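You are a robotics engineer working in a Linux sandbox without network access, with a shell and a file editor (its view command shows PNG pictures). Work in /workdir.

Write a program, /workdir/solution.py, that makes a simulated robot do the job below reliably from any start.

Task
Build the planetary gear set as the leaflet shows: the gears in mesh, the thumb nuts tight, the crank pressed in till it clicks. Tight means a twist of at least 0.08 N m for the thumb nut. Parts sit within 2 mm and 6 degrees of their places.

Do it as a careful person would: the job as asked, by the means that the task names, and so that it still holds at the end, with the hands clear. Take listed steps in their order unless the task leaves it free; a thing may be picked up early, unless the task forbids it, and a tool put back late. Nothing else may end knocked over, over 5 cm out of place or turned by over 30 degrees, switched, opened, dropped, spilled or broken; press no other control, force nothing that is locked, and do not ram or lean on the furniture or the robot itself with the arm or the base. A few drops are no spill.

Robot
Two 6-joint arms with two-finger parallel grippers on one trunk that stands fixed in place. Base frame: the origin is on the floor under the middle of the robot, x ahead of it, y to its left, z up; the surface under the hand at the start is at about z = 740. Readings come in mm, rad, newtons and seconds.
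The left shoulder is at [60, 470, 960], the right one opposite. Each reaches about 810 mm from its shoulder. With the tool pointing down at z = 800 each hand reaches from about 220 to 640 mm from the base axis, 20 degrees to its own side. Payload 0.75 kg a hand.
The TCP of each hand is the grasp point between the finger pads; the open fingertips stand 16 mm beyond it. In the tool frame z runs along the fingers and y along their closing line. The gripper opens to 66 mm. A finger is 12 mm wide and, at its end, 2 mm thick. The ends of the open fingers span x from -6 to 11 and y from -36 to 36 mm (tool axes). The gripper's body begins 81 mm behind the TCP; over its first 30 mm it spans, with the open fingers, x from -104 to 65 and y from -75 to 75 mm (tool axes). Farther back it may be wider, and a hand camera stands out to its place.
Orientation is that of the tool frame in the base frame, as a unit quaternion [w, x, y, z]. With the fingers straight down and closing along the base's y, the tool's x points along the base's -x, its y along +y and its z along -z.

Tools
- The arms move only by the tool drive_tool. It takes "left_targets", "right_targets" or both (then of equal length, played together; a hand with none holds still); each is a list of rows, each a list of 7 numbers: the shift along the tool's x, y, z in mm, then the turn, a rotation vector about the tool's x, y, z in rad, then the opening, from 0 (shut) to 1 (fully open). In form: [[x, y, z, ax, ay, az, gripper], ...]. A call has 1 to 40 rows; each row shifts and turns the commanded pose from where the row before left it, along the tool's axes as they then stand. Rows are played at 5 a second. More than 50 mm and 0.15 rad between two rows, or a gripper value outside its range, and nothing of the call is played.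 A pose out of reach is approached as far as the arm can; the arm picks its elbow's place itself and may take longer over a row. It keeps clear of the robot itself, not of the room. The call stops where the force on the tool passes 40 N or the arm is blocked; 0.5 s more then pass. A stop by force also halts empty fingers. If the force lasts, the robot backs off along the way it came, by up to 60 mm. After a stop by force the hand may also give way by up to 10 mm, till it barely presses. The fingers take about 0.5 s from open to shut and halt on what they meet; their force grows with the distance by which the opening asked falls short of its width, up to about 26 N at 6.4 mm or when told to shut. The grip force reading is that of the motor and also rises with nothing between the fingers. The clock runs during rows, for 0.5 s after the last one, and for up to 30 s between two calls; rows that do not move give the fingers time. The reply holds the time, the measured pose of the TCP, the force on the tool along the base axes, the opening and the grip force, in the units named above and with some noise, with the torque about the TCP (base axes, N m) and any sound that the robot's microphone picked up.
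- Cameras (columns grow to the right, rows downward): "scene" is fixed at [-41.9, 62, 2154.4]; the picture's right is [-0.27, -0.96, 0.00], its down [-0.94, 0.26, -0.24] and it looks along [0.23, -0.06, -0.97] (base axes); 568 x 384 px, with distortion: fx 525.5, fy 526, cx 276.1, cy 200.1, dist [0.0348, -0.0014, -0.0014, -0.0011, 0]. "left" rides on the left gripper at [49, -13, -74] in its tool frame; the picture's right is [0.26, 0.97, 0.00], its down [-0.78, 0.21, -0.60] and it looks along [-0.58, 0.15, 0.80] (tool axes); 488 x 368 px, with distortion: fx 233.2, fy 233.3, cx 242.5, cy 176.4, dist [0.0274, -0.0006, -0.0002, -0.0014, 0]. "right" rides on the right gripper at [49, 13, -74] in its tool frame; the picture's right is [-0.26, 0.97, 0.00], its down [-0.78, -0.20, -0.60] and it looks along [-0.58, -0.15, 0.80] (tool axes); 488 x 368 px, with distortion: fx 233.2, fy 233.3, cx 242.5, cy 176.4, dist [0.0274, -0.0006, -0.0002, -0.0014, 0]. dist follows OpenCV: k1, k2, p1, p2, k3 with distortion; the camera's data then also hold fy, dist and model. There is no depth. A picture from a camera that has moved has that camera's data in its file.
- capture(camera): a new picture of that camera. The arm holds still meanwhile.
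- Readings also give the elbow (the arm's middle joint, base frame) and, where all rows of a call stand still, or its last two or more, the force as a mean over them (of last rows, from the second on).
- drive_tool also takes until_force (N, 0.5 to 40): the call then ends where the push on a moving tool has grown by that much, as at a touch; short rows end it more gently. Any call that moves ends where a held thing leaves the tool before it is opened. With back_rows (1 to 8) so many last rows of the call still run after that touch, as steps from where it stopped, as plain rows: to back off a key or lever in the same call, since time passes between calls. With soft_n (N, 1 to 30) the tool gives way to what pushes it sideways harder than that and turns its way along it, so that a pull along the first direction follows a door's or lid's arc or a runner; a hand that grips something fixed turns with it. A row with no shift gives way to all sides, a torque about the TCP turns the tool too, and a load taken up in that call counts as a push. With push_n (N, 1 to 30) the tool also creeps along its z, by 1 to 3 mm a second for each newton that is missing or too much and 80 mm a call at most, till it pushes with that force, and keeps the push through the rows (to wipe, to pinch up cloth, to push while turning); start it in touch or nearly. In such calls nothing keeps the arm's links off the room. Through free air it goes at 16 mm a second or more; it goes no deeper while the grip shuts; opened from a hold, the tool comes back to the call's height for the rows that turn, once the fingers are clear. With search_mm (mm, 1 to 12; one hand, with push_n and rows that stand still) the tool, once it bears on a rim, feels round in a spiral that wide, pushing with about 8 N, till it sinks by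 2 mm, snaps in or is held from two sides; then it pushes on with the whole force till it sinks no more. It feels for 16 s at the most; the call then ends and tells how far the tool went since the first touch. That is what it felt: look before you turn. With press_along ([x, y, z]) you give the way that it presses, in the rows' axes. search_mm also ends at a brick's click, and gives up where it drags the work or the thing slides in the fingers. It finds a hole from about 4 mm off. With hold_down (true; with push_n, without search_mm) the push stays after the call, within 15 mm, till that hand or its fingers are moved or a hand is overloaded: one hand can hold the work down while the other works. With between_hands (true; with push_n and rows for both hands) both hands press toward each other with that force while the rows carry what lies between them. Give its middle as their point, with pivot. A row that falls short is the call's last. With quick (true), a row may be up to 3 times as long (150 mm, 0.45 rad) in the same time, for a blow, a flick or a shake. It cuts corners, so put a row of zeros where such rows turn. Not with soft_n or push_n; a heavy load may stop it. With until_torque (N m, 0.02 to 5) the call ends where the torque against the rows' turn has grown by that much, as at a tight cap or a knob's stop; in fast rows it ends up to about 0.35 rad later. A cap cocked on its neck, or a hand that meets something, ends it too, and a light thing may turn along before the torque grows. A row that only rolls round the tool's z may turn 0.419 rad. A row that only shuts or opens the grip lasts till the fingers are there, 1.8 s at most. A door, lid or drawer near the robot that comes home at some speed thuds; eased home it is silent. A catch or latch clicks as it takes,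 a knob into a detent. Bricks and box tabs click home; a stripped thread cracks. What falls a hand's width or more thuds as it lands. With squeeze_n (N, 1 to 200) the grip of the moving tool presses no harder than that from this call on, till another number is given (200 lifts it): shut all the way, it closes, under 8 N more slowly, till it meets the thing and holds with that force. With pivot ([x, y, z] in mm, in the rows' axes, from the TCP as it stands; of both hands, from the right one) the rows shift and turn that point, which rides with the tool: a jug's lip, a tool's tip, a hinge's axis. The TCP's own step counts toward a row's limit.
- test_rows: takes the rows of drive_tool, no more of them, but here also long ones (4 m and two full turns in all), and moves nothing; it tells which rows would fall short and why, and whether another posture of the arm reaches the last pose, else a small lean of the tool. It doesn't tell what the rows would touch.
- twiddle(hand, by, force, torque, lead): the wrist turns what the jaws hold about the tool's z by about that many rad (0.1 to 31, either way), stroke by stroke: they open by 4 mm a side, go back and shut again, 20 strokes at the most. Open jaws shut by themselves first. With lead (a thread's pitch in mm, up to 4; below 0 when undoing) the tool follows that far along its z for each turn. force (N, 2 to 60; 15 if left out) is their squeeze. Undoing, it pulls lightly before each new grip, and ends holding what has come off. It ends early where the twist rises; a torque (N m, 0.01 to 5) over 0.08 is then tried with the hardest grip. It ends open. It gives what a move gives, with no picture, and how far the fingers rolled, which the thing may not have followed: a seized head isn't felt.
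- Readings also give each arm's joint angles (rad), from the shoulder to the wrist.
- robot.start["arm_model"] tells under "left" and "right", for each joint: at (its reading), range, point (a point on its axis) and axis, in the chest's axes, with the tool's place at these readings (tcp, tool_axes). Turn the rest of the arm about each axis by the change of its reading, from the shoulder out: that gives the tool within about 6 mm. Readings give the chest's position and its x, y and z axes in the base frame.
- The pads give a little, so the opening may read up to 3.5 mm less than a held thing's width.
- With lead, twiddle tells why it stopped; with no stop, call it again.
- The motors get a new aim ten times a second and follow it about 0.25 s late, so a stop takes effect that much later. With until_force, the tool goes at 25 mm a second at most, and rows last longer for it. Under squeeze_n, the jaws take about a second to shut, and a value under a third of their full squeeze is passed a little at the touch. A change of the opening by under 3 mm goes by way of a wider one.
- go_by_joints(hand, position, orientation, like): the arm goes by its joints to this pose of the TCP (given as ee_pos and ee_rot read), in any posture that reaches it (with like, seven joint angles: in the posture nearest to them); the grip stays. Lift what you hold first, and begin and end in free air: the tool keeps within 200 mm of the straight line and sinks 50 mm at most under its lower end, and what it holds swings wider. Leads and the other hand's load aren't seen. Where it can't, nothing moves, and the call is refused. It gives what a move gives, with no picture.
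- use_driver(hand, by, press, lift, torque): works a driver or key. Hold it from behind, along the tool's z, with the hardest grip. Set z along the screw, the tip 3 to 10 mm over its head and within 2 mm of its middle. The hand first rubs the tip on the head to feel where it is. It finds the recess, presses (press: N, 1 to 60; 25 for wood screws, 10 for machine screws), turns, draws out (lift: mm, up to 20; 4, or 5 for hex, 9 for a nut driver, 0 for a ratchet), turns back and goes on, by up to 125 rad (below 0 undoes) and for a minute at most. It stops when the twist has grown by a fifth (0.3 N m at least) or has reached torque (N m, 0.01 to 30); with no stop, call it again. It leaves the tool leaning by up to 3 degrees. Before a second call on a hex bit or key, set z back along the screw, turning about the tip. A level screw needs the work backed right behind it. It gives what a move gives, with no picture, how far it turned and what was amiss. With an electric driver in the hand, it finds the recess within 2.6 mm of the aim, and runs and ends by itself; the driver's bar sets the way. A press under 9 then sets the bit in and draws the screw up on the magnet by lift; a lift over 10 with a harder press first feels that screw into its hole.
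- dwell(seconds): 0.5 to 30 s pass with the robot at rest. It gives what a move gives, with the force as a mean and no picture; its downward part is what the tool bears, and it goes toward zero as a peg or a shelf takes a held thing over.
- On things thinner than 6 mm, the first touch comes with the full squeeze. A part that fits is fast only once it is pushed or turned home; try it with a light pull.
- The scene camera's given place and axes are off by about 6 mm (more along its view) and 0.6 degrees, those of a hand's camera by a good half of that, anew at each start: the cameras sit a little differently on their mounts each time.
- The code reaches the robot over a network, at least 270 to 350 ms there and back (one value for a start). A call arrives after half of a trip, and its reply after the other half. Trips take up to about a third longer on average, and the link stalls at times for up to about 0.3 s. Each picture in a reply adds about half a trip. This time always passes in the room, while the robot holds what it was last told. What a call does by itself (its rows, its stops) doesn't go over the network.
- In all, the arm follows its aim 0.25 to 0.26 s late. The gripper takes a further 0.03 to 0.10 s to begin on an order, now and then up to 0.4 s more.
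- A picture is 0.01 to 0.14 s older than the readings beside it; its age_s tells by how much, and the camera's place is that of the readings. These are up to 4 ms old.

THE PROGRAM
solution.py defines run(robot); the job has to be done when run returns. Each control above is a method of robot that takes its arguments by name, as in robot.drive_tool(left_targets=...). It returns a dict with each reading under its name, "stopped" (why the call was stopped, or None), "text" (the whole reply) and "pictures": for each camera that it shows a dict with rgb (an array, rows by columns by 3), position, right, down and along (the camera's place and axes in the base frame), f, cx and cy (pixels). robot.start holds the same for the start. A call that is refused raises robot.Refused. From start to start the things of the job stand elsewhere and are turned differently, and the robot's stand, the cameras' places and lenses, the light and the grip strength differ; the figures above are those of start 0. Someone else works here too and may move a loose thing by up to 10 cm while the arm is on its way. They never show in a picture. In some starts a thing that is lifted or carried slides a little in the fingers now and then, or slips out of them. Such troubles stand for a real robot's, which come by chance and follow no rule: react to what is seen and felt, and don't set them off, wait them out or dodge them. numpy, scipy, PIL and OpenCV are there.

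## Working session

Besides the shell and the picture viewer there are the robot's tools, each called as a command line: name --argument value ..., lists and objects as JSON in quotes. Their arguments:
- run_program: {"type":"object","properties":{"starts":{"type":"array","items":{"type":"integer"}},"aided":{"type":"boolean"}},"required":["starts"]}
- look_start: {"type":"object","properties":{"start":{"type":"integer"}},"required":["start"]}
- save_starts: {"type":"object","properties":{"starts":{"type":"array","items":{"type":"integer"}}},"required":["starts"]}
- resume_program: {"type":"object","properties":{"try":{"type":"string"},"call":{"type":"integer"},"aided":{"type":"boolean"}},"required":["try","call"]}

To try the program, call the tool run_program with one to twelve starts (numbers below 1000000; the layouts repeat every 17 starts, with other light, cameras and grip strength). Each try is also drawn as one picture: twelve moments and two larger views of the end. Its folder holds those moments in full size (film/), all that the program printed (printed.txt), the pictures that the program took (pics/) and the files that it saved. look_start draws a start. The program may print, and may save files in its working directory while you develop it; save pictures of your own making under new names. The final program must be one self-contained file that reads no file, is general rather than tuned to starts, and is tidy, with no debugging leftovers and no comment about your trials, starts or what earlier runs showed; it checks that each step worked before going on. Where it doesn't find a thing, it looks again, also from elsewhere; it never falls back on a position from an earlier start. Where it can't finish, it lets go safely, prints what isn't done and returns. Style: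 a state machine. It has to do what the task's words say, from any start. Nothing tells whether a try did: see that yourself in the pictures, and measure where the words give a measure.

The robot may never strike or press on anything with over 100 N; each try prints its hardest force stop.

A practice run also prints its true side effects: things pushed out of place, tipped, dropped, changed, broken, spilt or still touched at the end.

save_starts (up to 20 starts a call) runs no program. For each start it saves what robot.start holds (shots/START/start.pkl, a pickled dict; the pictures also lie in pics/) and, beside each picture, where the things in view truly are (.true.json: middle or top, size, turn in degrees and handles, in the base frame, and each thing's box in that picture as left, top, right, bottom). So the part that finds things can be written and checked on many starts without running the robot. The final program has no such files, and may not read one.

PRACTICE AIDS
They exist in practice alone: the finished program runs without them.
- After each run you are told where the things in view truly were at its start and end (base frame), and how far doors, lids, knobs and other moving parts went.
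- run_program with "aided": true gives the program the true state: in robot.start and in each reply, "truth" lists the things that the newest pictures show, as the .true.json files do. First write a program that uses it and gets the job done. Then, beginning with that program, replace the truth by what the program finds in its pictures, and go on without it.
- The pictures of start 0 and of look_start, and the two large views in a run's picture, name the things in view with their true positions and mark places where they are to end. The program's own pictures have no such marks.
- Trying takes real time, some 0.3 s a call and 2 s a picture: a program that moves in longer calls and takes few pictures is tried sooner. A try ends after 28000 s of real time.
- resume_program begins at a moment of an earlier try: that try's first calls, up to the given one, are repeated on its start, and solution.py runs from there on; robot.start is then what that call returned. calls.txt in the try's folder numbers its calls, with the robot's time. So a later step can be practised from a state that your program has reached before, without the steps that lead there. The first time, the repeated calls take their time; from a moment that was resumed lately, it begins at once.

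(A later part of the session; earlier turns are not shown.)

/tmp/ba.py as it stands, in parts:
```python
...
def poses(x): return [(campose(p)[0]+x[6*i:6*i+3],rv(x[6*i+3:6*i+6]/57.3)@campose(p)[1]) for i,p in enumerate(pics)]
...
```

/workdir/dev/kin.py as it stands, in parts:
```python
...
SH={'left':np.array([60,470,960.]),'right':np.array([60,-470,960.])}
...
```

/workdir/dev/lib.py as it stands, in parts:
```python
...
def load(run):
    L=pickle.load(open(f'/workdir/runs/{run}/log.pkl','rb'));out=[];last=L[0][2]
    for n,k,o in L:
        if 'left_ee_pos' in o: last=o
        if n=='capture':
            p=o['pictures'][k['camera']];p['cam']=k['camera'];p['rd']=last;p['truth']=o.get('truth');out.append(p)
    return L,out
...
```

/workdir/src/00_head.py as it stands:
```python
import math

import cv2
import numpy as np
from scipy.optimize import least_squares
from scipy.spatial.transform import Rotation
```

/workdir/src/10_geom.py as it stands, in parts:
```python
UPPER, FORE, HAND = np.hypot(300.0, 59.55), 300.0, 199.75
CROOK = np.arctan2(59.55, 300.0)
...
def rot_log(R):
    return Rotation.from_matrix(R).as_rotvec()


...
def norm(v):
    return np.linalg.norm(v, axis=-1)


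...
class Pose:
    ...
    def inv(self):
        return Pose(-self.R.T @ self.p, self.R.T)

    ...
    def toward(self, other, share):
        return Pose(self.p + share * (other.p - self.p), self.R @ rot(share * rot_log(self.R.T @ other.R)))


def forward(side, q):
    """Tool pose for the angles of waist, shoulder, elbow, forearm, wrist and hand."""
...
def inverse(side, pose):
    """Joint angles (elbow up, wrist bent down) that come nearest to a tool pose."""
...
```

```bash
cd /workdir && cat dev/lib.py dev/explib.py dev/vis0.py dev/cal0.py dev/mont.py
```

```text
import os
_d=os.path.dirname(__file__)
exec(open(_d+'/explib.py').read()); exec(open(_d+'/kin.py').read())
from mont import mont
np.set_printoptions(precision=2,suppress=True,linewidth=200)
def load(run):
    L=pickle.load(open(f'/workdir/runs/{run}/log.pkl','rb'));out=[];last=L[0][2]
    for n,k,o in L:
        if 'left_ee_pos' in o: last=o
        if n=='capture':
            p=o['pictures'][k['camera']];p['cam']=k['camera'];p['rd']=last;p['truth']=o.get('truth');out.append(p)
    return L,out
def bgr(p,flip=True,gam=1.):
    im=p['rgb'][...,::-1]
    if gam!=1: im=(255*(im/255.)**gam).astype('u1')
    return np.ascontiguousarray(im[::-1,::-1] if flip else im)
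exec(open(_d+'/../src/00_head.py').read()); exec(open(_d+'/../src/10_geom.py').read())
SG={'left':np.array([-1,1,1,-1,1,-1]),'right':np.ones(6)}
import numpy as np, cv2, pickle, time
from scipy.spatial.transform import Rotation as Rot
def q2R(q): return Rot.from_quat([q[1],q[2],q[3],q[0]]).as_matrix()
def R2q(R):
    q=Rot.from_matrix(R).as_quat(); return [q[3],q[0],q[1],q[2]]
def rv(v): return Rot.from_rotvec(v).as_matrix()
def lg(R): return Rot.from_matrix(R).as_rotvec()
DOWN=np.diag([-1.,1,-1])
def down(yaw=0,pitch=0): return rv([0,0,np.radians(yaw)])@DOWN@rv([0,np.radians(pitch),0])
def ray(pic,uv):
    K=np.array([[pic['f'],0,pic['cx']],[0,pic['fy'],pic['cy']],[0,0,1]])
    n=cv2.undistortPoints(np.array(uv,float).reshape(-1,1,2),K,np.array(pic['dist'])).reshape(-1,2)
    return n[:,:1]*pic['right']+n[:,1:]*pic['down']+pic['along']
def onz(pic,uv,z):
    d=ray(pic,uv); return pic['position']+d*((z-pic['position'][2])/d[:,2:])
class X:
    def __init__(s,robot):
        s.r=robot; s.last=robot.start; s.log=[('start',{},robot.start)]
        s.cmd={h:s.pose(h) for h in('left','right')}; s.g={h:min(1,s.last[h+'_finger_gap']/66) for h in('left','right')}
    def pose(s,h): return np.array(s.last[h+'_ee_pos'],float),q2R(s.last[h+'_ee_rot'])
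    def call(s,name,**k):
        t0=time.time(); o=getattr(s.r,name)(**k); o['wall']=(t0,time.time()); s.log.append((name,k,o))
        if 'left_ee_pos' in o: s.last=o
        return o
    def show(s,h,tag=''):
        p,R=s.pose(h);cp,cR=s.cmd[h];o=s.last
        print(len(s.log)-1,tag,'t',o['time'],h,p,'err',(p-cp).round(1),np.degrees(lg(R@cR.T)).round(1),'F',o[h+'_ft_force'],'T',o[h+'_ft_torque'],'gap',o[h+'_finger_gap'],o[h+'_grip_force'],o['stopped'],list(o.get('pictures',{})))
    def rows(s,h,p,R=None,g=None,step=40,astep=.14,hold=0):
        cp,cR=s.cmd[h]; p=np.array(p,float); R=cR if R is None else R
        if g is not None: s.g[h]=g
        w=lg(cR.T@R); n=max(1,int(np.ceil(max(np.linalg.norm(p-cp)/step,np.linalg.norm(w)/astep))))
        rows=[];Ri=cR
        for i in range(n):
            rows.append([*map(float,Ri.T@(p-cp)/n),*map(float,w/n),s.g[h]]);Ri=Ri@rv(w/n)
        s.cmd[h]=(p,R)
        return rows+[[0,0,0,0,0,0,s.g[h]]]*hold
    def go(s,h,p,R=None,g=None,step=40,hold=0,tag='go',**k):
        rows=s.rows(h,p,R,g,step,hold=hold)
        while rows:
            o=s.call('drive_tool',**{h+'_targets':rows[:40]},**k); rows=rows[40:]
        s.show(h,tag); return o
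    def cap(s,c):
        o=s.call('capture',camera=c); return o['pictures'][c]
    def save(s): pickle.dump(s.log,open('log.pkl','wb'))
class View:
    def __init__(s,pic,pose=None):
        s.pic=pic;s.img=pic['rgb'].astype('f4');s.c,s.C=pose or campose(pic);s.h,s.w=s.img.shape[:2];s.mask=np.ones((s.h,s.w),bool)
    def project(s,P):
        pic=s.pic;Q=(np.asarray(P,float)-s.c)@s.C;z=np.maximum(Q[...,2],1);x=np.clip(Q[...,0]/z,-3,3);y=np.clip(Q[...,1]/z,-3,3);k1,k2,p1,p2,_=pic['dist'];r=x*x+y*y;g=1+k1*r+k2*r*r
        return np.stack([(x*g+2*p1*x*y+p2*(r+2*x*x))*pic['f']+pic['cx'],(y*g+p1*(r+2*y*y)+2*p2*x*y)*pic['fy']+pic['cy']],-1)
    def sees(s,uv):
        u=np.round(uv).astype(int);ok=(u[:,0]>2)&(u[:,0]<s.w-3)&(u[:,1]>2)&(u[:,1]<s.h-3)
        ok[ok]=s.mask[u[ok,1],u[ok,0]];return ok
    def sample(s,uv,img=None):
        sh=uv.shape[:-1];m=uv.reshape(sh[0],-1,2).astype('f4')
        o=cv2.remap(s.img if img is None else img,m,None,cv2.INTER_CUBIC,borderMode=cv2.BORDER_REPLICATE);return o.reshape(sh+o.shape[2:])
def circle(xy,r,z,pol=0,n=None):
    n=n or int(np.clip(r*4,20,120));a=np.arange(n)*2*np.pi/n;e=np.c_[np.cos(a),np.sin(a),0*a]
    return np.c_[e*r+[*xy,z],-e[:,1],e[:,0],0*a,e,np.full(n,pol)]
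def side(c,xy,r,z0,z1,pol=0,n=8):
    d=c[:2]-xy;out=[]
    for sg in(1,-1):
        a=np.arctan2(d[1],d[0])+sg*np.arccos(min(1,r/np.hypot(*d)));e=np.array([np.cos(a),np.sin(a),0])
        out+=[np.r_[e*r+[*xy,z],0,0,1,e,pol] for z in np.linspace(z0,z1,n)]
    return np.array(out)
def hidden(P,c,tubes,eps=.25):
    D=c-P;hid=np.zeros(len(P),bool);dz=np.where(np.abs(D[:,2])<1e-6,1e-6,D[:,2]);a=(D[:,:2]**2).sum(1)+1e-9
    for x,y,ri,ro,z0,z1 in tubes:
        ta,tb=(z0+eps-P[:,2])/dz,(z1-eps-P[:,2])/dz;t0=np.clip(np.minimum(ta,tb),0,1);t1=np.clip(np.maximum(ta,tb),0,1)
        q=P[:,:2]-[x,y];b=(q*D[:,:2]).sum(1);cc=(q*q).sum(1);f=lambda t:a*t*t+2*b*t+cc
        hid|=(t1>t0)&(f(np.clip(-b/a,t0,t1))<(ro-eps)**2)&(np.maximum(f(t0),f(t1))>(ri+eps)**2)
    return hid
G0=dict(R=82,h=17,rw=6.3,zw=19,rs=3.9,zt0=59,rt=2.8,zt=70.8,Rp=65.3,zp=40,rp=3,rk=11.1,rr=53,zc=69.5)
def base_model(c,g):
    S=[circle((0,0),g['R'],g['h'],1),circle((0,0),g['R'],0,1),circle((0,0),g['rk'],g['h'],1)];T=[(0,0,-1,g['R'],0,g['h'])]
    for k in range(3):
        a=np.radians(90+120*k);e=np.array([np.cos(a),np.sin(a)]);s=30*e;p=-g['Rp']*e
        S+=[circle(s,g['rw'],g['zw'],-1),circle(s,g['rs'],g['zt0'],-1),circle(s,g['rs'],g['zc'],-1.5),side(c,s,g['rs'],g['zt0']+1,g['zc']-.5,-1,6),circle(s,g['rt'],g['zt'],-1.6),circle(p,g['rp'],g['zp'],-1)]
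        T+=[(*s,-1,4,0,69),(*p,-1,4,0,39)]
    ids=np.concatenate([np.full(len(s),i if i<3 else 3+(i-3)%6) for i,s in enumerate(S)]);S=np.vstack(S)
    ok=~hidden(S[:,:3],c,T);d=c-S[:,:3];d/=np.linalg.norm(d,axis=1)[:,None];fr=(d*S[:,6:9]).sum(1)
    ok&=~((ids==0)&(fr>0));ok&=~((ids==1)&(fr<0.05));ok&=~((ids==4)&(fr<0.05))
    ok&=~((ids==5)&((fr>0)|(fr+d[:,2]<0)));ok&=~((ids==7)&(fr+d[:,2]>0))
    return S,ids,ok
def normals(v,S):
    uv=v.project(S[:,:3]);t=v.project(S[:,:3]+.1*S[:,3:6])-uv;t/=np.linalg.norm(t,axis=1)[:,None]+1e-9
    n=np.c_[t[:,1],-t[:,0]];n*=np.where(((v.project(S[:,:3]+.1*S[:,6:9])-uv)*n).sum(1)<0,-1,1)[:,None]
    return uv,t,n
def find_edges(v,S,W):
    uv,t,n=normals(v,S);s=np.arange(-W-1,W+1.01,.5)
    I=v.sample(uv[:,None,None]+s[None,:,None,None]*n[:,None,None]+np.array([-1,0,1])[None,None,:,None]*t[:,None,None]).mean((2,3))
    g=np.maximum((I[:,2:]-I[:,:-2])*np.sign(S[:,9:10]),0);s=s[1:-1]
    pk=(g[:,1:-1]>=g[:,2:])&(g[:,1:-1]>g[:,:-2]);sc=pk*g[:,1:-1]*np.exp(-.5*(s[1:-1]/(.7*W))**2)
    j=sc.argmax(1)+1;i=np.arange(len(S));a,b,c=g[i,j-1],g[i,j],g[i,j+1]
    off=s[j]+.25*(a-c)/np.minimum(a-2*b+c,-1e-6)*(sc.max(1)>0)
    w=np.clip((b-2)/10,0,1)*(sc.max(1)>0)
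    return uv+off[:,None]*n,n,w
def track(v,g,Ws=(10,6,4,2.5,2,2)):
    for W in Ws:
        S,ids,ok=base_model(v.c,g);ok&=v.sees(v.project(S[:,:3]));idx=np.flatnonzero(ok);S=S[ok]
        m,n,w=find_edges(v,S,W);w=w*np.where(ids[ok]==8,.2,1)
        for it in range(4):
            c,C=v.c,v.C;r=((m-v.project(S[:,:3]))*n).sum(1);J=[]
            for k in range(6):
                d=np.eye(6)[k]*.01;v.c=c+d[:3];v.C=rv(d[3:]/57.3)@C;J.append((r-((m-v.project(S[:,:3]))*n).sum(1))*100)
            J=np.array(J).T;ww=w/(1+(r/(W/5))**2);H=J.T@(J*ww[:,None]);d=np.linalg.solve(H+np.diag([.05]*3+[.5]*3),J.T@(ww*r))
            v.c=c+d[:3];v.C=rv(d[3:]/57.3)@C
    v.obs=(idx,m,n,w);v.H=H;v.q=(w*(np.abs(r)<.7)).mean();return v.q
def coarse(v,g,rng=40):
    gr=cv2.GaussianBlur(v.img.mean(2),(0,0),2.);gx=cv2.Sobel(gr,-1,1,0)/8;gy=cv2.Sobel(gr,-1,0,1)/8;m=np.hypot(gx,gy)+3;F=np.pad(np.dstack([gx/m,gy/m])*v.mask[...,None],((rng+1,)*2,(rng+1,)*2,(0,0)))
    best=(-1,);c0,C0=v.c,v.C;dist=np.linalg.norm(c0-[0,0,30])
    for a in(-4,0,4):
      for b in(-4,0,4):
       for e in (-3,0,3):
        Q=rv(np.radians([a,b,e]));v.c=Q@c0;v.C=Q@C0
        S,ids,ok=base_model(v.c,g);ok&=v.sees(v.project(S[:,:3]));S=S[ok][::2];uv,t,n=normals(v,S);n*=np.sign(S[:,9:]);A=0
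        for (x,y),nn in zip(np.round(uv).astype(int),n): A=A+F[y+1:y+2*rng+2:2,x+1:x+2*rng+2:2]@nn
        j=np.unravel_index(A.argmax(),A.shape)
        if A.max()>best[0]:
            z=((np.array([0,0,30])-v.c)@v.C)[2]
            best=(A.max(),v.c-v.C@np.array([2*j[1]-rng,2*j[0]-rng,0])*z/v.pic['f'],v.C)
    v.c,v.C=best[1:]
def overlay(v,P,k=2,col=(0,255,0)):
    im=cv2.resize(bgr(v.pic,False,.7),None,fx=k,fy=k,interpolation=cv2.INTER_CUBIC)
    for u in v.project(P): cv2.circle(im,tuple(np.round((u+.5)*k-.5).astype(int)),1,col,-1)
    return im[::-1,::-1]
CAL={(3,'left'):([-1.22,-0.38,0.75,2.74,-0.3,0.96],[-3.32,2.2,4.24,-0.05,0.01,-0.06]),(3,'right'):([-1.19,-0.17,0.06,0.89,2.12,-2.67],[3.09,0.77,2.74,-0.4,-0.01,-0.03]),
(6,'left'):([1.16,-0.25,0.53,-2.32,-1.5,5.34],[1.87,0.69,-0.22,0.08,-0.02,-0.12]),(6,'right'):([0.19,-0.11,0.22,0.02,-0.56,0.67],[-3.57,-3.34,5.21,-0.07,0.,0.08]),
(11,'left'):([0.12,-0.23,0.27,0.56,-1.,-2.36],[-0.44,1.73,1.3,-0.43,-0.62,0.01]),(11,'right'):([-0.15,0.2,-0.08,-0.65,0.76,3.26],[2.06,0.54,-3.75,0.22,0.07,0.02]),
(15,'left'):([1.29,0.55,-0.72,-2.36,-0.73,-1.58],[-1.68,0.21,2.33,-0.31,-0.37,0.05]),(15,'right'):([-0.11,0.09,-0.1,-0.49,0.9,-2.51],[-0.1,-2.48,-0.6,-0.09,0.,0.02])}
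_st=pickle.load(open('/workdir/shots/0/start.pkl','rb'))
MN={h:Pose(*mount(_st,h)) for h in SH}
def truecam(s,pic):
    h=pic['cam'];dq,m=CAL[s,h];T=forward(h,inverse(h,Pose(*campose(pic))@MN[h].inv())+np.radians(dq)*SG[h]).moved([0,0,.77])
    return T@Pose(MN[h].p+m[:3],rv(np.radians(m[3:]))@MN[h].R)
def tview(s,pic):
    T=truecam(s,pic);return View(pic,(T.p,T.R))
def ortho(v,o,ex,ey,hw,hh,k=6,gam=.7,grid=10):
    P=np.array(o)+np.arange(-hw,hw,1/k)[None,:,None]*np.array(ex)-np.arange(-hh,hh,1/k)[:,None,None]*np.array(ey)
    im=(255*(np.clip(v.sample(v.project(P)),0,255)/255)**gam).astype('u1')[...,::-1].copy()
    for x in range(-hw//grid*grid,hw,grid):
        for y in range(-hh//grid*grid,hh,grid): cv2.drawMarker(im,((x+hw)*k,(y+hh)*k),(0,0,255) if x==0 or y==0 else (255,255,0),cv2.MARKER_CROSS,5)
    return im
import sys,cv2,numpy as np,glob
def mont(ims,out,cols=3,scale=1.0,labels=None,flip=False):
    o=[]
    for i,im in enumerate(ims):
        if flip: im=im[::-1,::-1]
        im=cv2.resize(np.ascontiguousarray(im),None,fx=scale,fy=scale,interpolation=cv2.INTER_CUBIC if scale>1 else cv2.INTER_AREA)
        if labels: cv2.putText(im,str(labels[i]),(3,14),0,0.45,(0,255,255),1)
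        o.append(im)
    H=max(i.shape[0] for i in o);W=max(i.shape[1] for i in o)
    o=[cv2.copyMakeBorder(i,0,H-i.shape[0],0,W-i.shape[1],0) for i in o]
    while len(o)%cols:o.append(np.zeros_like(o[0]))
    cv2.imwrite(out,np.vstack([np.hstack(o[i:i+cols]) for i in range(0,len(o),cols)]))
if __name__=='__main__':
    out,cols,scale,flip=sys.argv[1],int(sys.argv[2]),float(sys.argv[3]),int(sys.argv[4])
    fs=sys.argv[5:]
    mont([cv2.imread(f) for f in fs],out,cols,scale,[f.split('/')[-1][:-4] for f in fs],flip)
```

```bash
cd /workdir && cat dev/kin.py dev/e3.py dev/e4.py; ls runs/005_start3 runs/005_start3/pics runs/006_start3/pics; cat shots/0/pics/000_scene.true.json | head -60
```

```text
class Kin:
    """Joint order: waist, shoulder, elbow, forearm roll, wrist pitch, wrist roll."""
    def __init__(s,m,chest=(0,0,960.)):
        k=[0,1,3,4,5,6]
        s.at=np.array(m['at'])[k]; s.rng=np.array(m['range'])[k]
        s.pt=np.array(m['point'])[k]+chest; s.ax=np.array(m['axis'])[k]; s.ax/=np.linalg.norm(s.ax,axis=1)[:,None]
        s.tcp=np.array(m['tcp'])+chest; s.R=Rot.from_matrix(np.array(m['tool_axes']).T).as_matrix()
    def fk(s,q,jac=False):
        R=np.eye(3);t=np.zeros(3);P=[];A=[]
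        for i in range(6):
            P.append(R@s.pt[i]+t);A.append(R@s.ax[i])
            Ri=cv2.Rodrigues(s.ax[i]*(q[i]-s.at[i]))[0]
            t=t+R@(s.pt[i]-Ri@s.pt[i]);R=R@Ri
        p=R@s.tcp+t;R=R@s.R
        if not jac: return p,R
        A=np.array(A);P=np.array(P)
        return p,R,np.vstack([np.cross(A,p-P).T,A.T])
    def ik(s,p,R,q):
        q=np.array(q,float)
        for i in range(60):
            p0,R0,J=s.fk(q,True)
            e=np.r_[p-p0,200*lg(R@R0.T)];J[3:]*=200
            if np.abs(e).max()<1e-3: break
            d=np.linalg.solve(J.T@J+np.eye(6),J.T@e); q+=d*min(1,.4/np.abs(d).max())
        return q,np.abs(e).max()
def joints(o,h): return np.array(o[h+'_joint angles'])[[0,1,3,4,5,6]]
def campose(pic): return np.array(pic['position'],float),Rot.from_matrix(np.array([pic['right'],pic['down'],pic['along']]).T).as_matrix()
def mount(st,h):
    cp,cR=campose(st['pictures'][h]);K=Kin(st['arm_model'][h]);p,R=K.fk(K.at)
    return R.T@(cp-p),R.T@cR
SH={'left':np.array([60,470,960.]),'right':np.array([60,-470,960.])}
def radial(h,p,lean=0,dyaw=0):
    d=np.array(p)-SH[h]; return down(np.degrees(np.arctan2(d[1],d[0]))+dyaw,-lean)
def reach(h,p,R): return np.linalg.norm(np.array(p)-200*R[:,2]-SH[h])
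def lookat(h,M,eye,tgt):
    a=np.array(tgt,float)-eye;a/=np.linalg.norm(a);r=np.cross([0,0,1],a);r/=np.linalg.norm(r);C=np.array([r,np.cross(a,r),a]).T
    for roll in sorted(range(-180,181,10),key=abs):
        R=C@rv([0,0,np.radians(roll)])@M[1].T;p=eye-R@M[0]
        if reach(h,p,R)<590: return p,R,roll
def fit(h,p,R,lim=585):
    p=np.array(p,float)
    while reach(h,p,R)>lim:
        d=p-SH[h];d[2]=0;p-=3*d/np.linalg.norm(d)
    return p
def run(robot):
    x=X(robot); x.show=lambda *a:None
    try:
        B=np.array([t for t in robot.start['truth'] if 'base' in t['name']][0]['centre']);B[2]=0
        for h in SH:
            x.go(h,[260,SH[h][1],1000],down(0,10),g=0,hold=2); x.cap(h)
        x.cap('scene')
        for h in SH:
            s=np.sign(SH[h][1])
            for p,yaw in (([400,s*400,1000],-10),([270,s*200,1000],-40),([470,s*220,980],-30)):
                x.go(h,p,down(s*yaw,15),g=1); x.cap(h)
            e=B-SH[h];e[2]=0;e/=np.linalg.norm(e);t=np.cross([0,0,1],e)
            for (a,b,z),lean,dy,side in (((-30,0,910),0,0,0),((0,0,870),0,80,0),((0,0,870),0,-80,0),((0,0,870),20,0,20),((0,0,870),20,0,-20),((0,30,860),15,0,0),((0,0,860),15,0,0),((0,-30,860),15,0,0),((0,0,860),15,0,0),((-20,0,860),35,0,0),((-10,0,850),25,30,0),((-10,0,850),25,-30,0)):
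                p=B+a*e+b*t+[0,0,z];R=rv(e*np.radians(side))@radial(h,p,lean,dy)
                x.go(h,fit(h,p,R),R); x.cap(h)
            x.go(h,[330,s*420,950],down(0,15),g=.33,hold=2); x.cap(h)
    finally: x.save()
    for n in('drive_tool','capture'): print(n,sum(o['wall'][1]-o['wall'][0] for m,k,o in x.log if m==n),sum(m==n for m,k,o in x.log))
    print(x.log[1][2]['wall'][0],x.log[-1][2]['wall'][1])
SG={'left':np.array([-1,1,1,-1,1,-1]),'right':np.ones(6)}
OFF={388:{'left':[-1.22,-0.38,0.75,2.74,-0.3,0.96],'right':[-1.19,-0.17,0.06,0.89,2.12,-2.67]},414:{'left':[1.16,-0.25,0.53,-2.32,-1.5,5.34],'right':[0.19,-0.11,0.22,0.02,-0.56,0.67]}}
def run(robot):
    x=X(robot); show=x.show; x.show=lambda *a:None
    try:
        t=robot.start['truth'][0];B=np.array(t['centre']);B[2]=740;key=int(B[0])
        def tg(h,p,R,**k):
            T=forward(h,inverse(h,Pose(p,R))-np.radians(OFF[key][h])*SG[h]);return x.go(h,T.p,T.R,**k)
        if key==388:
            tg('right',[330,-120,900],down(90))
            for p,R,ys in (([340,20,960],down(-90,-40),(90,45,0,-45,-90)),):
                tg('left',p,R)
                for g in (1,.2):
                    for y in ys: tg('right',[330,-120,900],down(y+90),g=g,hold=1);x.cap('left')
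                    ys=ys[::-1]
            tg('left',[330,170,1030],down(-90,-40))
            for y in (90,0): tg('right',[330,-120,900],down(y),g=1,hold=1);x.cap('left')
            tg('right',[330,-400,950],down(0))
            for p,R in (([500,320,900],down(-20)),([470,330,830],down(-20,20)),([500,320,815],down(-20)),([440,340,790],down(-20,-35)),([450,270,850],down(-20)),([450,270,830],down(60))): tg('left',p,R);x.cap('left')
        elif key==414:
            h='right';s=B+polar(30,np.radians(t['yaw']+90+240),0);R=radial(h,s,10)
            tg('left',[300,400,950],down(0))
            tg(h,s+[0,0,130],R,g=.4);tg(h,s+[0,0,66],R,step=15);x.cap(h);tg(h,s+[0,0,66],R,g=0,hold=3);show(h,'grip')
            for i in range(1,8): tg(h,s+[-10*i,-3*i,66],R,step=5);show(h,'drag')
            x.cap(h);tg(h,s+[-70,-21,66],R,g=.5,hold=2);tg(h,s+[-70,-21,150],R);x.cap(h)
        else:
            rng=np.random.default_rng(key)
            for h in SH:
                s=np.sign(SH[h][1]);p=[330,s*300,950];R=radial(h,p)
                x.call('go_by_joints',hand=h,position=p,orientation=R2q(R));x.cmd[h]=(np.array(p,float),R);show(h,'joints')
            for r,z,lean,dy in ((250,860,0,0),(350,860,0,60),(450,860,0,-60),(530,860,0,0),(580,860,0,90),(600,860,20,0),(500,860,20,30)):
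                q0={}
                for h in SH:
                    p=SH[h]+polar(r,-np.sign(SH[h][1])*.25);p[2]=z;q0[h]=inverse(h,Pose(p,radial(h,p,lean,dy)))
                rr={h:x.rows(h,forward(h,q0[h]).p,forward(h,q0[h]).R) for h in SH};n=max(map(len,rr.values()))
                x.call('drive_tool',**{h+'_targets':rr[h]+[[0]*6+[1]]*(n-len(rr[h])) for h in SH})
                cur=0;dv=np.array([1,1,-1.5,1,1,1])*.001
                for a in (30,34,-30,-34,0):
                    k={}
                    for h in SH:
                        k[h+'_targets']=[]
                        for f in (.5,.85,1):
                            T=forward(h,q0[h]+dv*(cur+f*(a-cur)));k[h+'_targets']+=x.rows(h,T.p,T.R)
                    cur=a;x.call('drive_tool',**k)
                x.call('dwell',seconds=.5)
    finally: x.save()
runs/005_start3:
calls.txt
film
film.png
log.pkl
pics
printed.txt
solution.py

runs/005_start3/pics:
000_left.json
000_left.png
000_right.json
000_right.png
000_scene.json
000_scene.png
002_left.json
002_left.png
005_right.json
005_right.png
006_scene.json
006_scene.png
008_left.json
008_left.png
010_left.json
010_left.png
013_left.json
013_left.png
015_left.json
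015_left.png
018_left.json
018_left.png
021_left.json
021_left.png
023_left.json
023_left.png
026_left.json
026_left.png
028_left.json
028_left.png
030_left.json
030_left.png
032_left.json
032_left.png
035_left.json
035_left.png
037_left.json
037_left.png
040_left.json
040_left.png
042_left.json
042_left.png
045_left.json
045_left.png
047_right.json
047_right.png
049_right.json
049_right.png
052_right.json
052_right.png
054_right.json
054_right.png
057_right.json
057_right.png
060_right.json
060_right.png
062_right.json
062_right.png
065_right.json
065_right.png
067_right.json
067_right.png
069_right.json
069_right.png
071_right.json
071_right.png
074_right.json
074_right.png
076_right.json
076_right.png
079_right.json
079_right.png
081_right.json
081_right.png
084_right.json
084_right.png

runs/006_start3/pics:
000_left.json
000_left.png
000_right.json
000_right.png
000_scene.json
000_scene.png
005_left.json
005_left.png
008_left.json
008_left.png
010_left.json
010_left.png
013_left.json
013_left.png
015_left.json
015_left.png
017_left.json
017_left.png
020_left.json
020_left.png
023_left.json
023_left.png
025_left.json
025_left.png
028_left.json
028_left.png
032_left.json
032_left.png
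034_left.json
034_left.png
038_left.json
038_left.png
040_left.json
040_left.png
043_left.json
043_left.png
045_left.json
045_left.png
047_left.json
047_left.png
050_left.json
050_left.png
{"time_s": 0.0, "things": [{"name": "gear set base", "centre": [459.0, 47.0, 775.0], "size": [164.0, 164.0, 71.0], "yaw": -92.0, "tilt": 0, "foot_top_z": [740.0, 811.0], "box": [210, 132, 269, 188]}, {"name": "ball bearing", "centre": [404.0, 353.0, 756.0], "size": [22.0, 22.0, 7.0], "yaw": -90.0, "tilt": 0, "foot_top_z": [753.0, 760.0]}, {"name": "ball bearing", "centre": [404.0, 308.0, 756.0], "size": [22.0, 22.0, 7.0], "yaw": -90.0, "tilt": 0, "foot_top_z": [753.0, 760.0], "box": [149, 198, 157, 206]}, {"name": "ball bearing", "centre": [404.0, 263.0, 756.0], "size": [22.0, 22.0, 7.0], "yaw": -90.0, "tilt": 0, "foot_top_z": [753.0, 760.0], "box": [164, 196, 173, 202]}, {"name": "ball bearing", "centre": [404.0, 218.0, 756.0], "size": [22.0, 22.0, 7.0], "yaw": -90.0, "tilt": 0, "foot_top_z": [753.0, 760.0], "box": [180, 189, 189, 198]}, {"name": "ring gear", "centre": [465.0, -135.0, 747.0], "size": [112.0, 112.0, 14.0], "yaw": -62.0, "tilt": 0, "foot_top_z": [740.0, 754.0], "box": [280, 124, 310, 158]}, {"name": "planet gear", "centre": [614.0, -241.0, 751.0], "size": [39.0, 39.0, 23.0], "yaw": -119.0, "tilt": 0, "foot_top_z": [740.0, 763.0], "box": [314, 78, 327, 92]}, {"name": "spacer sleeve", "centre": [568.0, 167.0, 753.0], "size": [13.0, 13.0, 26.0], "yaw": -58.0, "tilt": 0, "foot_top_z": [740.0, 766.0], "box": [185, 132, 191, 139]}, {"name": "planet gear", "centre": [326.0, -108.0, 751.0], "size": [39.0, 39.0, 23.0], "yaw": -80.0, "tilt": 0, "foot_top_z": [740.0, 763.0], "box": [299, 181, 311, 196]}, {"name": "spacer sleeve", "centre": [321.0, 135.0, 753.0], "size": [13.0, 13.0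, 26.0], "yaw": -133.0, "tilt": 0, "foot_top_z": [740.0, 766.0], "box": [219, 210, 225, 217]}, {"name": "planet gear", "centre": [373.0, -341.0, 751.0], "size": [39.0, 39.0, 23.0], "yaw": 29.0, "tilt": 0, "foot_top_z": [740.0, 763.0]}, {"name": "spacer sleeve", "centre": [288.0, 22.0, 753.0], "size": [13.0, 13.0, 26.0], "yaw": -159.0, "tilt": 0, "foot_top_z": [740.0, 766.0], "box": [262, 210, 267, 217]}, {"name": "guide roller", "centre": [226.0, 308.0, 750.0], "size": [27.0, 27.0, 21.0], "yaw": -117.0, "tilt": 0, "foot_top_z": [740.0, 761.0], "box": [162, 259, 173, 269]}, {"name": "guide roller", "centre": [289.0, 408.0, 750.0], "size": [27.0, 27.0, 21.0], "yaw": 167.0, "tilt": 0, "foot_top_z": [740.0, 761.0], "box": [120, 247, 131, 258]}, {"name": "guide roller", "centre": [439.0, 443.0, 750.0], "size": [27.0, 27.0, 21.0], "yaw": 20.0, "tilt": 0, "foot_top_z": [740.0, 761.0]}, {"name": "sun gear", "centre": [242.0, 227.0, 763.0], "size": [27.0, 27.0, 47.0], "yaw": -119.0, "tilt": 0, "foot_top_z": [740.0, 787.0], "box": [190, 245, 201, 255]}]}
```

View /workdir/start0/pics/000_scene.png

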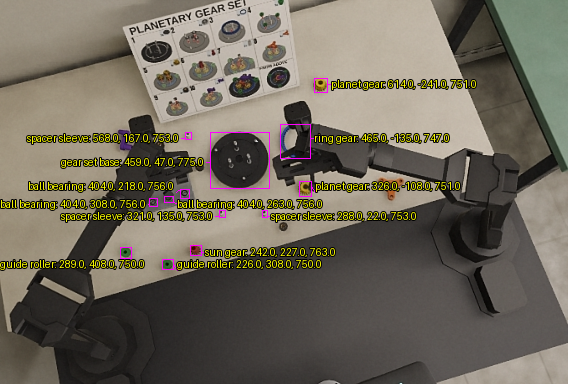

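```bash
cd /workdir && ls runs/003_start0/pics/*.png runs/004_start0/pics/*.png | tr '\n' ' '; python dev/mont.py v/a.png 4 0.9 1 runs/005_start3/pics/0{08,10,13,15,23,28,37,45}_left.png runs/006_start3/pics/0{38,40,43,45}_left.png
```

```text
runs/003_start0/pics/000_left.png runs/003_start0/pics/000_right.png runs/003_start0/pics/000_scene.png runs/003_start0/pics/003_scene.png runs/003_start0/pics/005_right.png runs/003_start0/pics/007_right.png runs/003_start0/pics/010_right.png runs/003_start0/pics/012_right.png runs/003_start0/pics/015_right.png runs/003_start0/pics/017_right.png runs/003_start0/pics/019_right.png runs/003_start0/pics/022_right.png runs/003_start0/pics/025_right.png runs/003_start0/pics/028_right.png runs/003_start0/pics/030_right.png runs/003_start0/pics/034_left.png runs/003_start0/pics/036_left.png runs/003_start0/pics/039_left.png runs/003_start0/pics/041_left.png runs/003_start0/pics/044_left.png runs/003_start0/pics/046_left.png runs/004_start0/pics/000_left.png runs/004_start0/pics/000_right.png runs/004_start0/pics/000_scene.png runs/004_start0/pics/004_left.png runs/004_start0/pics/006_left.png runs/004_start0/pics/008_left.png runs/004_start0/pics/011_left.png runs/004_start0/pics/013_left.png runs/004_start0/pics/015_left.png runs/004_start0/pics/019_right.png runs/004_start0/pics/022_right.png runs/004_start0/pics/024_right.png runs/004_start0/pics/026_right.png runs/004_start0/pics/029_right.png runs/004_start0/pics/031_right.png runs/004_start0/pics/035_left.png runs/004_start0/pics/037_left.png runs/004_start0/pics/040_left.png runs/004_start0/pics/042_left.png runs/004_start0/pics/045_left.png runs/004_start0/pics/047_left.png runs/004_start0/pics/049_left.png runs/004_start0/pics/052_left.png 
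```

View /workdir/v/a.png

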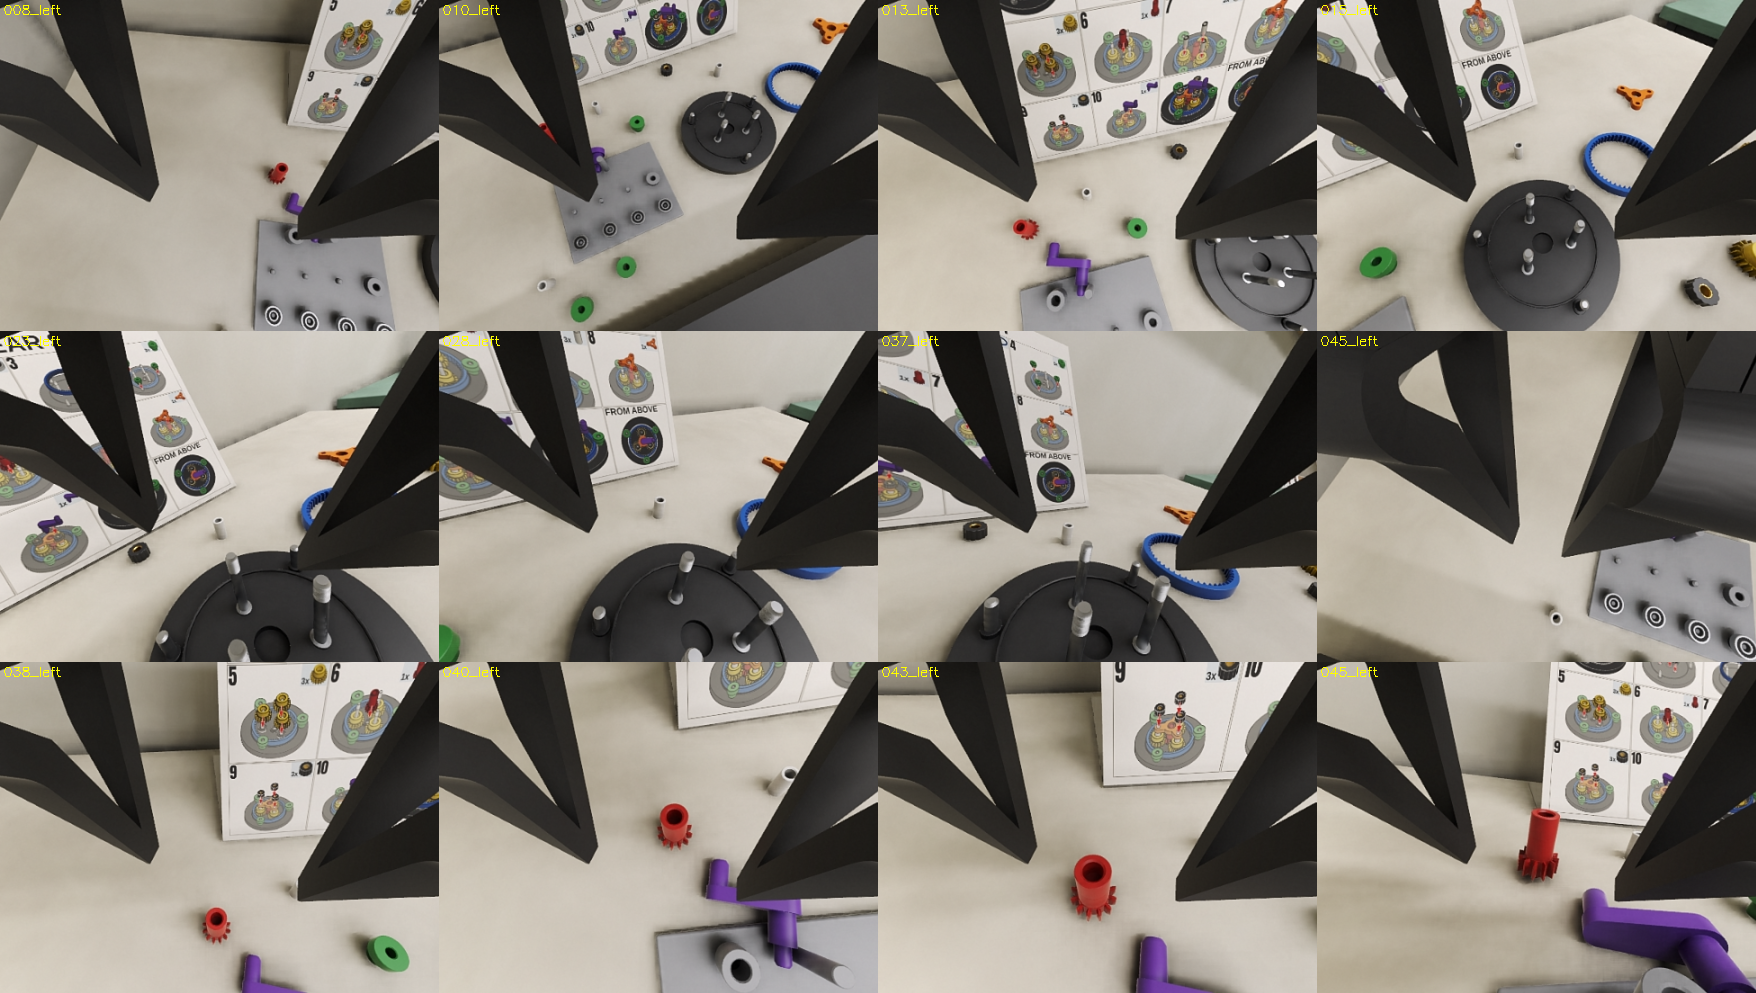

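```bash
cd /workdir && python dev/mont.py v/a.png 5 0.7 1 runs/004_start0/pics/0{04,06,08,11,13,15}_left.png runs/004_start0/pics/0{19,22,24,26,29,31}_right.png runs/004_start0/pics/0{35,37,40,42,45,47,49,52}_left.png
```

```text
(no output)
```

View /workdir/v/a.png

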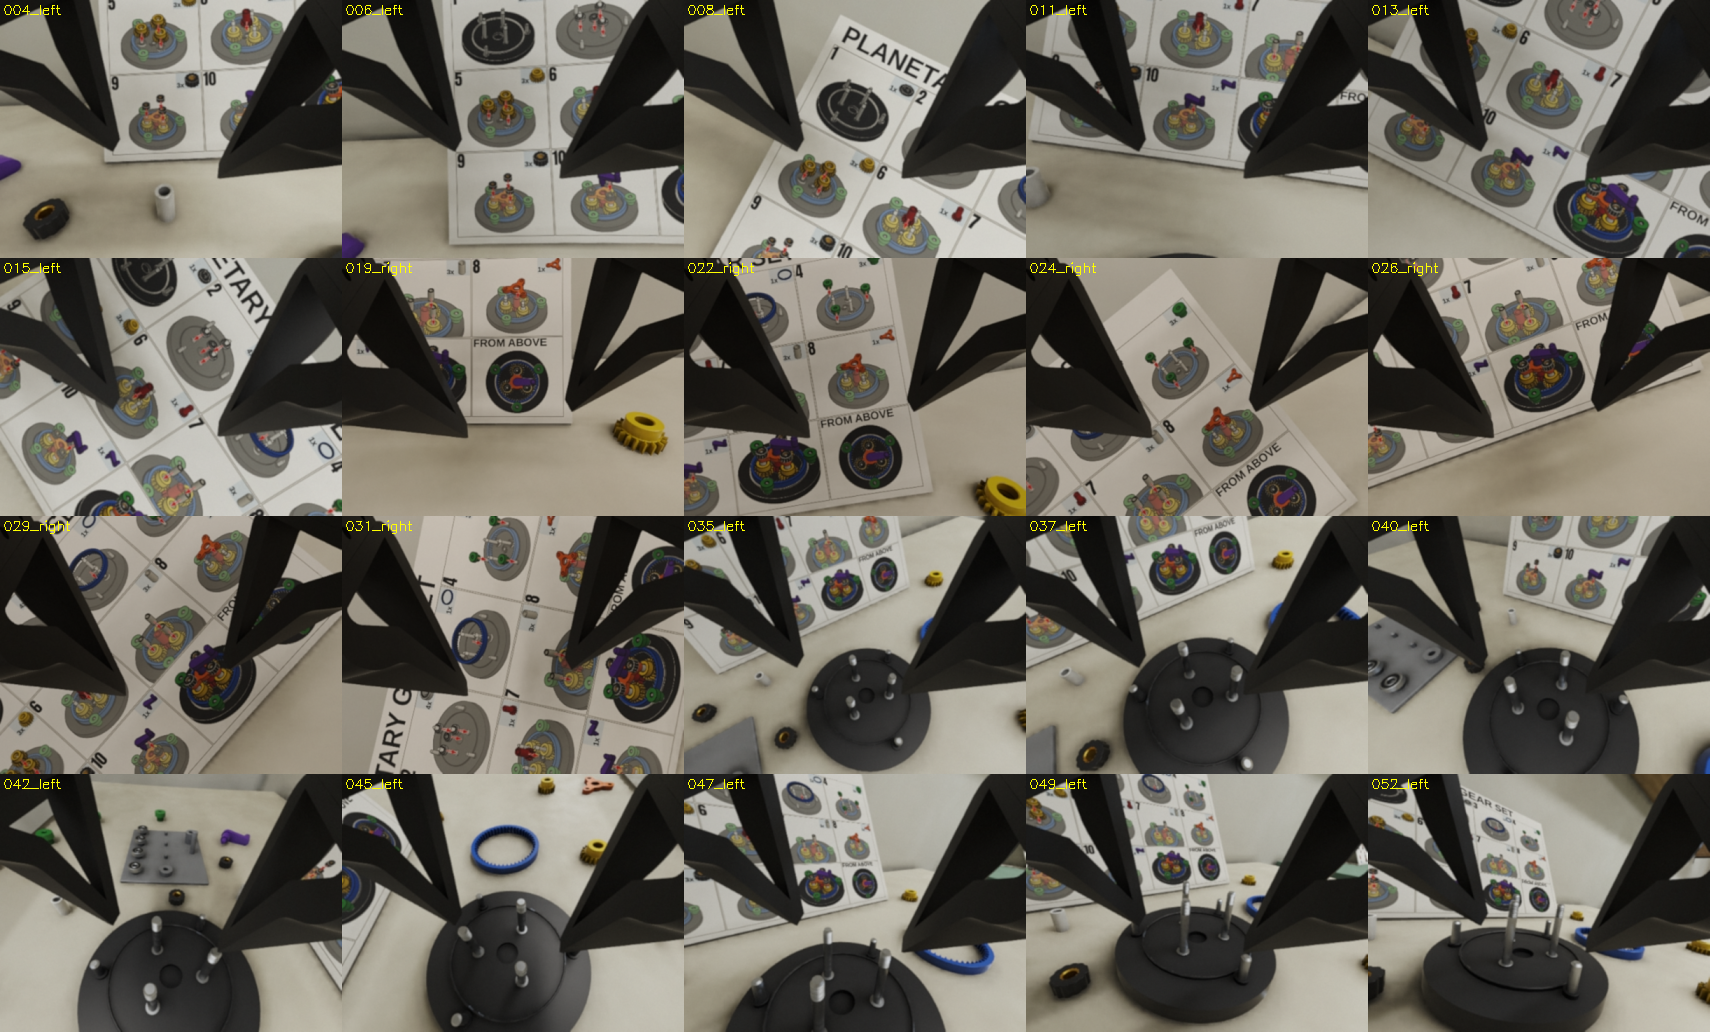

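```bash
cd /workdir && cat > src/20_arm.py <<'EOF'


# ---------------------------------------------------------------- arm

SIGNS = {"left": np.array([-1, 1, 1, -1, 1, -1]), "right": np.ones(6)}
FULL_GAP = 66.0


class Interrupted(Exception):
    """A move ended before its last row."""


def from_quaternion(q):
    return Rotation.from_quat([q[1], q[2], q[3], q[0]]).as_matrix()


def to_quaternion(R):
    return np.roll(Rotation.from_matrix(R).as_quat(), 1).tolist()


def difference(a, b):
    """Shift and turn that lead from pose b to pose a."""
    return np.r_[a.p - b.p, rot_log(a.R @ b.R.T)]


def jacobian(side, q, point=Pose()):
    here = forward(side, q) @ point
    return np.array([difference(forward(side, q + step) @ point, here) for step in np.eye(6) * 1e-5]).T * 1e5


class Arm:
    """One arm, driven in true poses: it allows for joint offsets, sag and friction."""

    def __init__(self, robot, side):
        self.robot, self.side = robot, side
        self.offsets = np.zeros(6)
        self.trim = np.zeros((2, 6))
        self.way = np.zeros(6)
        self.opening = FULL_GAP
        self.aim = None
        self.take(robot.start)

    def take(self, reply):
        side = self.side
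        q = np.array(reply[side + "_joint angles"])[[0, 1, 3, 4, 5, 6]] * SIGNS[side]
        told = Pose(reply[side + "_ee_pos"], from_quaternion(reply[side + "_ee_rot"]))
        weight = 0.0007 / np.array([0.07, 0.07, 0.07, 0.001, 0.001, 0.001])
        J = jacobian(side, q) * weight[:, None]
        self.reading = q + np.linalg.solve(J.T @ J + np.eye(6), J.T @ (difference(told, forward(side, q)) * weight))
        self.gap = reply[side + "_finger_gap"]
        self.reply = reply

    @property
    def q(self):
        return self.reading + self.offsets

    @property
    def pose(self):
        return forward(self.side, self.q)

    def lead(self, q, way):
        """How far the aim has to be ahead of joints that move the given way (0: at rest)."""
        out = UPPER * math.sin(q[1] + CROOK) + FORE * math.sin(q[1] + q[2])
        sag = np.array([0, 0.0465 * out, 6.5, 0, 0, 0]) / 1000
        friction = np.array([4.5, 0.0285 * out, 9.3, 3.6, 2.7, 3.3]) / 1000
        return way * friction - sag + (1 + way) / 2 * self.trim[0] + (1 - way) / 2 * self.trim[1]

    def synchronise(self):
        """Makes the robot's commanded pose known again."""
        self.way = np.zeros(6)
        self.aim = forward(self.side, self.reading + self.lead(self.q, self.way))
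        self.take(self.robot.go_by_joints(hand=self.side, position=self.aim.p.tolist(),
                                          orientation=to_quaternion(self.aim.R)))

    def play(self, steps, **options):
        """Plays steps of (true joint angles, way of each joint, gap)."""
        rows = []
        for q, way, gap in steps:
            goal = forward(self.side, q - self.offsets + self.lead(q, way))
            change = difference(goal, self.aim)
            count = int(max(norm(change[:3]) / 49, norm(change[3:]) / 0.148)) + 1
            for aim in [self.aim.toward(goal, (k + 1) / count) for k in range(count)]:
                step = self.aim.inv() @ aim
                rows.append([*step.p.tolist(), *rot_log(step.R).tolist(), float(np.clip(gap / FULL_GAP, 0, 1))])
                self.aim = aim
            self.way, self.opening = way, gap
        for first in range(0, len(rows), 40):
            self.take(self.robot.drive_tool(**{self.side + "_targets": rows[first:first + 40]}, **options))
            if self.reply["stopped"] or "out of reach" in self.reply["text"]:
                raise Interrupted(self.reply["stopped"] or "out of reach")

    def line(self, start, goal, speed, ease):
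        change = difference(goal, start)
        count = int(max(norm(change[:3]) / (speed / 5), norm(change[3:]) / 0.13)) + 1
        shares = [(k + 1) / count for k in range(count)]
        if ease:
            shares[-1:] = [1 - 0.35 / count, 1 - 0.08 / count, 1]
        return [inverse(self.side, start.toward(goal, share)) for share in shares]

    def move(self, *poses, speed=200, gap=None, ease=True, **options):
        """Goes through the poses on straight lines."""
        gap = self.opening if gap is None else gap
        steps, pose, q = [], self.pose, self.q
        for goal in poses:
            path = self.line(pose, goal, speed, ease and goal is poses[-1])
            moving = np.ptp([q] + path, axis=0) > 0.0005
            if speed < 100:
                steps.append((q, 0.8 * np.sign(path[0] - q) * moving, gap))
            for ahead in path:
                steps.append((ahead, np.sign(ahead - q) * moving, gap))
                q = ahead
            pose = goal
        self.play(steps, **options)

    def grip(self, gap, rows=3, **options):
        self.play([(self.q, np.zeros(6), gap)] * rows, **options)
EOF
cat > dev/rec.py <<'EOF'


import pickle, time, traceback
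class Rec:
    def __init__(s, robot):
        s._r = robot; s.start = robot.start; s.Refused = robot.Refused; s.log = [('start', {}, robot.start)]
    def __getattr__(s, name):
        def f(**k):
            t0 = time.time(); o = getattr(s._r, name)(**k); o['wall'] = (t0, time.time()); s.log.append((name, k, o)); return o
        return f
    def note(s, tag, **k): s.log.append(('note', dict(tag=tag, **k), {}))
    def save(s): pickle.dump(s.log, open('log.pkl', 'wb'))
EOF
python - <<'EOF'
import sys; sys.path.insert(0,'dev')
from lib import *
for s in (3,6,11,15):
    L,P=load(f'005_start{s}')
    seen={}
    for n,k,o in L:
        for t in o.get('truth') or []:
            seen[t['name'],tuple(t['centre'][:2])]=t
    print(s,[(k[0].split()[-1][:6] if 'gear' not in k[0] else k[0][:6],int(k[1][0]),int(k[1][1]),int(t['yaw'])) for k,t in seen.items()])
    for h in SH:
        p=[p for p in P if p['cam']==h][5];g=p['rgb'].mean(2).astype('f4');gx=cv2.Sobel(g,-1,1,0);print(h,np.percentile(abs(gx),99.7)/np.percentile(g,90),end=' ')
    print()
EOF
```

```text
3 [('gear s', 388, 29, -96), ('bearin', 306, 321, -90), ('bearin', 306, 276, -90), ('bearin', 306, 231, -90), ('bearin', 306, 186, -90), ('ring g', 418, -140, -175), ('planet', 245, -154, 72), ('sleeve', 530, 229, 91), ('planet', 405, -306, 31), ('sleeve', 516, -22, 99), ('planet', 315, -326, 151), ('sleeve', 273, 380, 109), ('roller', 465, 171, -78), ('roller', 249, 271, -83), ('roller', 225, 342, -175), ('sun ge', 500, 320, -49), ('plate', 515, -302, 164)]
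left 2.7307072 right 2.0234249 
6 [('gear s', 414, 2, -87), ('bearin', 461, 281, -76), ('bearin', 473, 238, -76), ('bearin', 484, 194, -76), ('bearin', 495, 151, -76), ('ring g', 483, -186, 144), ('planet', 283, -168, -144), ('sleeve', 348, 376, 40), ('planet', 250, -72, 151), ('sleeve', 296, 58, -154), ('planet', 337, -278, 16), ('sleeve', 392, 357, -54), ('roller', 298, 330, 148), ('roller', 585, -2, -152), ('roller', 243, 57, 108), ('sun ge', 238, 169, -45)]
left 2.6835701 right 2.604321 
11 [('gear s', 440, 45, 23), ('bearin', 413, 332, -91), ('bearin', 412, 287, -91), ('bearin', 411, 242, -91), ('bearin', 410, 197, -91), ('ring g', 530, -139, 178), ('planet', 313, -191, -37), ('sleeve', 320, 202, -144), ('planet', 359, -265, 15), ('sleeve', 588, 85, 25), ('sleeve', 340, 311, -30), ('roller', 267, -31, 35), ('roller', 284, 317, -165), ('roller', 510, 436, -104), ('sun ge', 253, 234, -145), ('plate', 596, -286, -137), ('planet', 429, -337, -87)]
left 1.8438227 right 2.4443378 
15 [('gear s', 423, 27, -178), ('bearin', 411, 286, -88), ('bearin', 412, 241, -88), ('bearin', 414, 196, -88), ('bearin', 415, 151, -88), ('ring g', 517, -157, -77), ('planet', 229, -321, -48), ('sleeve', 467, 184, 97), ('planet', 350, -365, -3), ('sleeve', 360, 135, 10), ('sleeve', 290, 330, -14), ('roller', 514, 382, 147), ('roller', 218, 307, -29), ('roller', 601, 185, -1), ('sun ge', 317, 209, -104), ('plate', 344, -155, -89), ('planet', 472, -312, 78), ('nut', 230, 26, 42), ('nut', 255, -124, -153), ('nut', 289, 46, -128), ('crank', 552, 99, -6)]
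left 1.9535317 right 2.199803 
```

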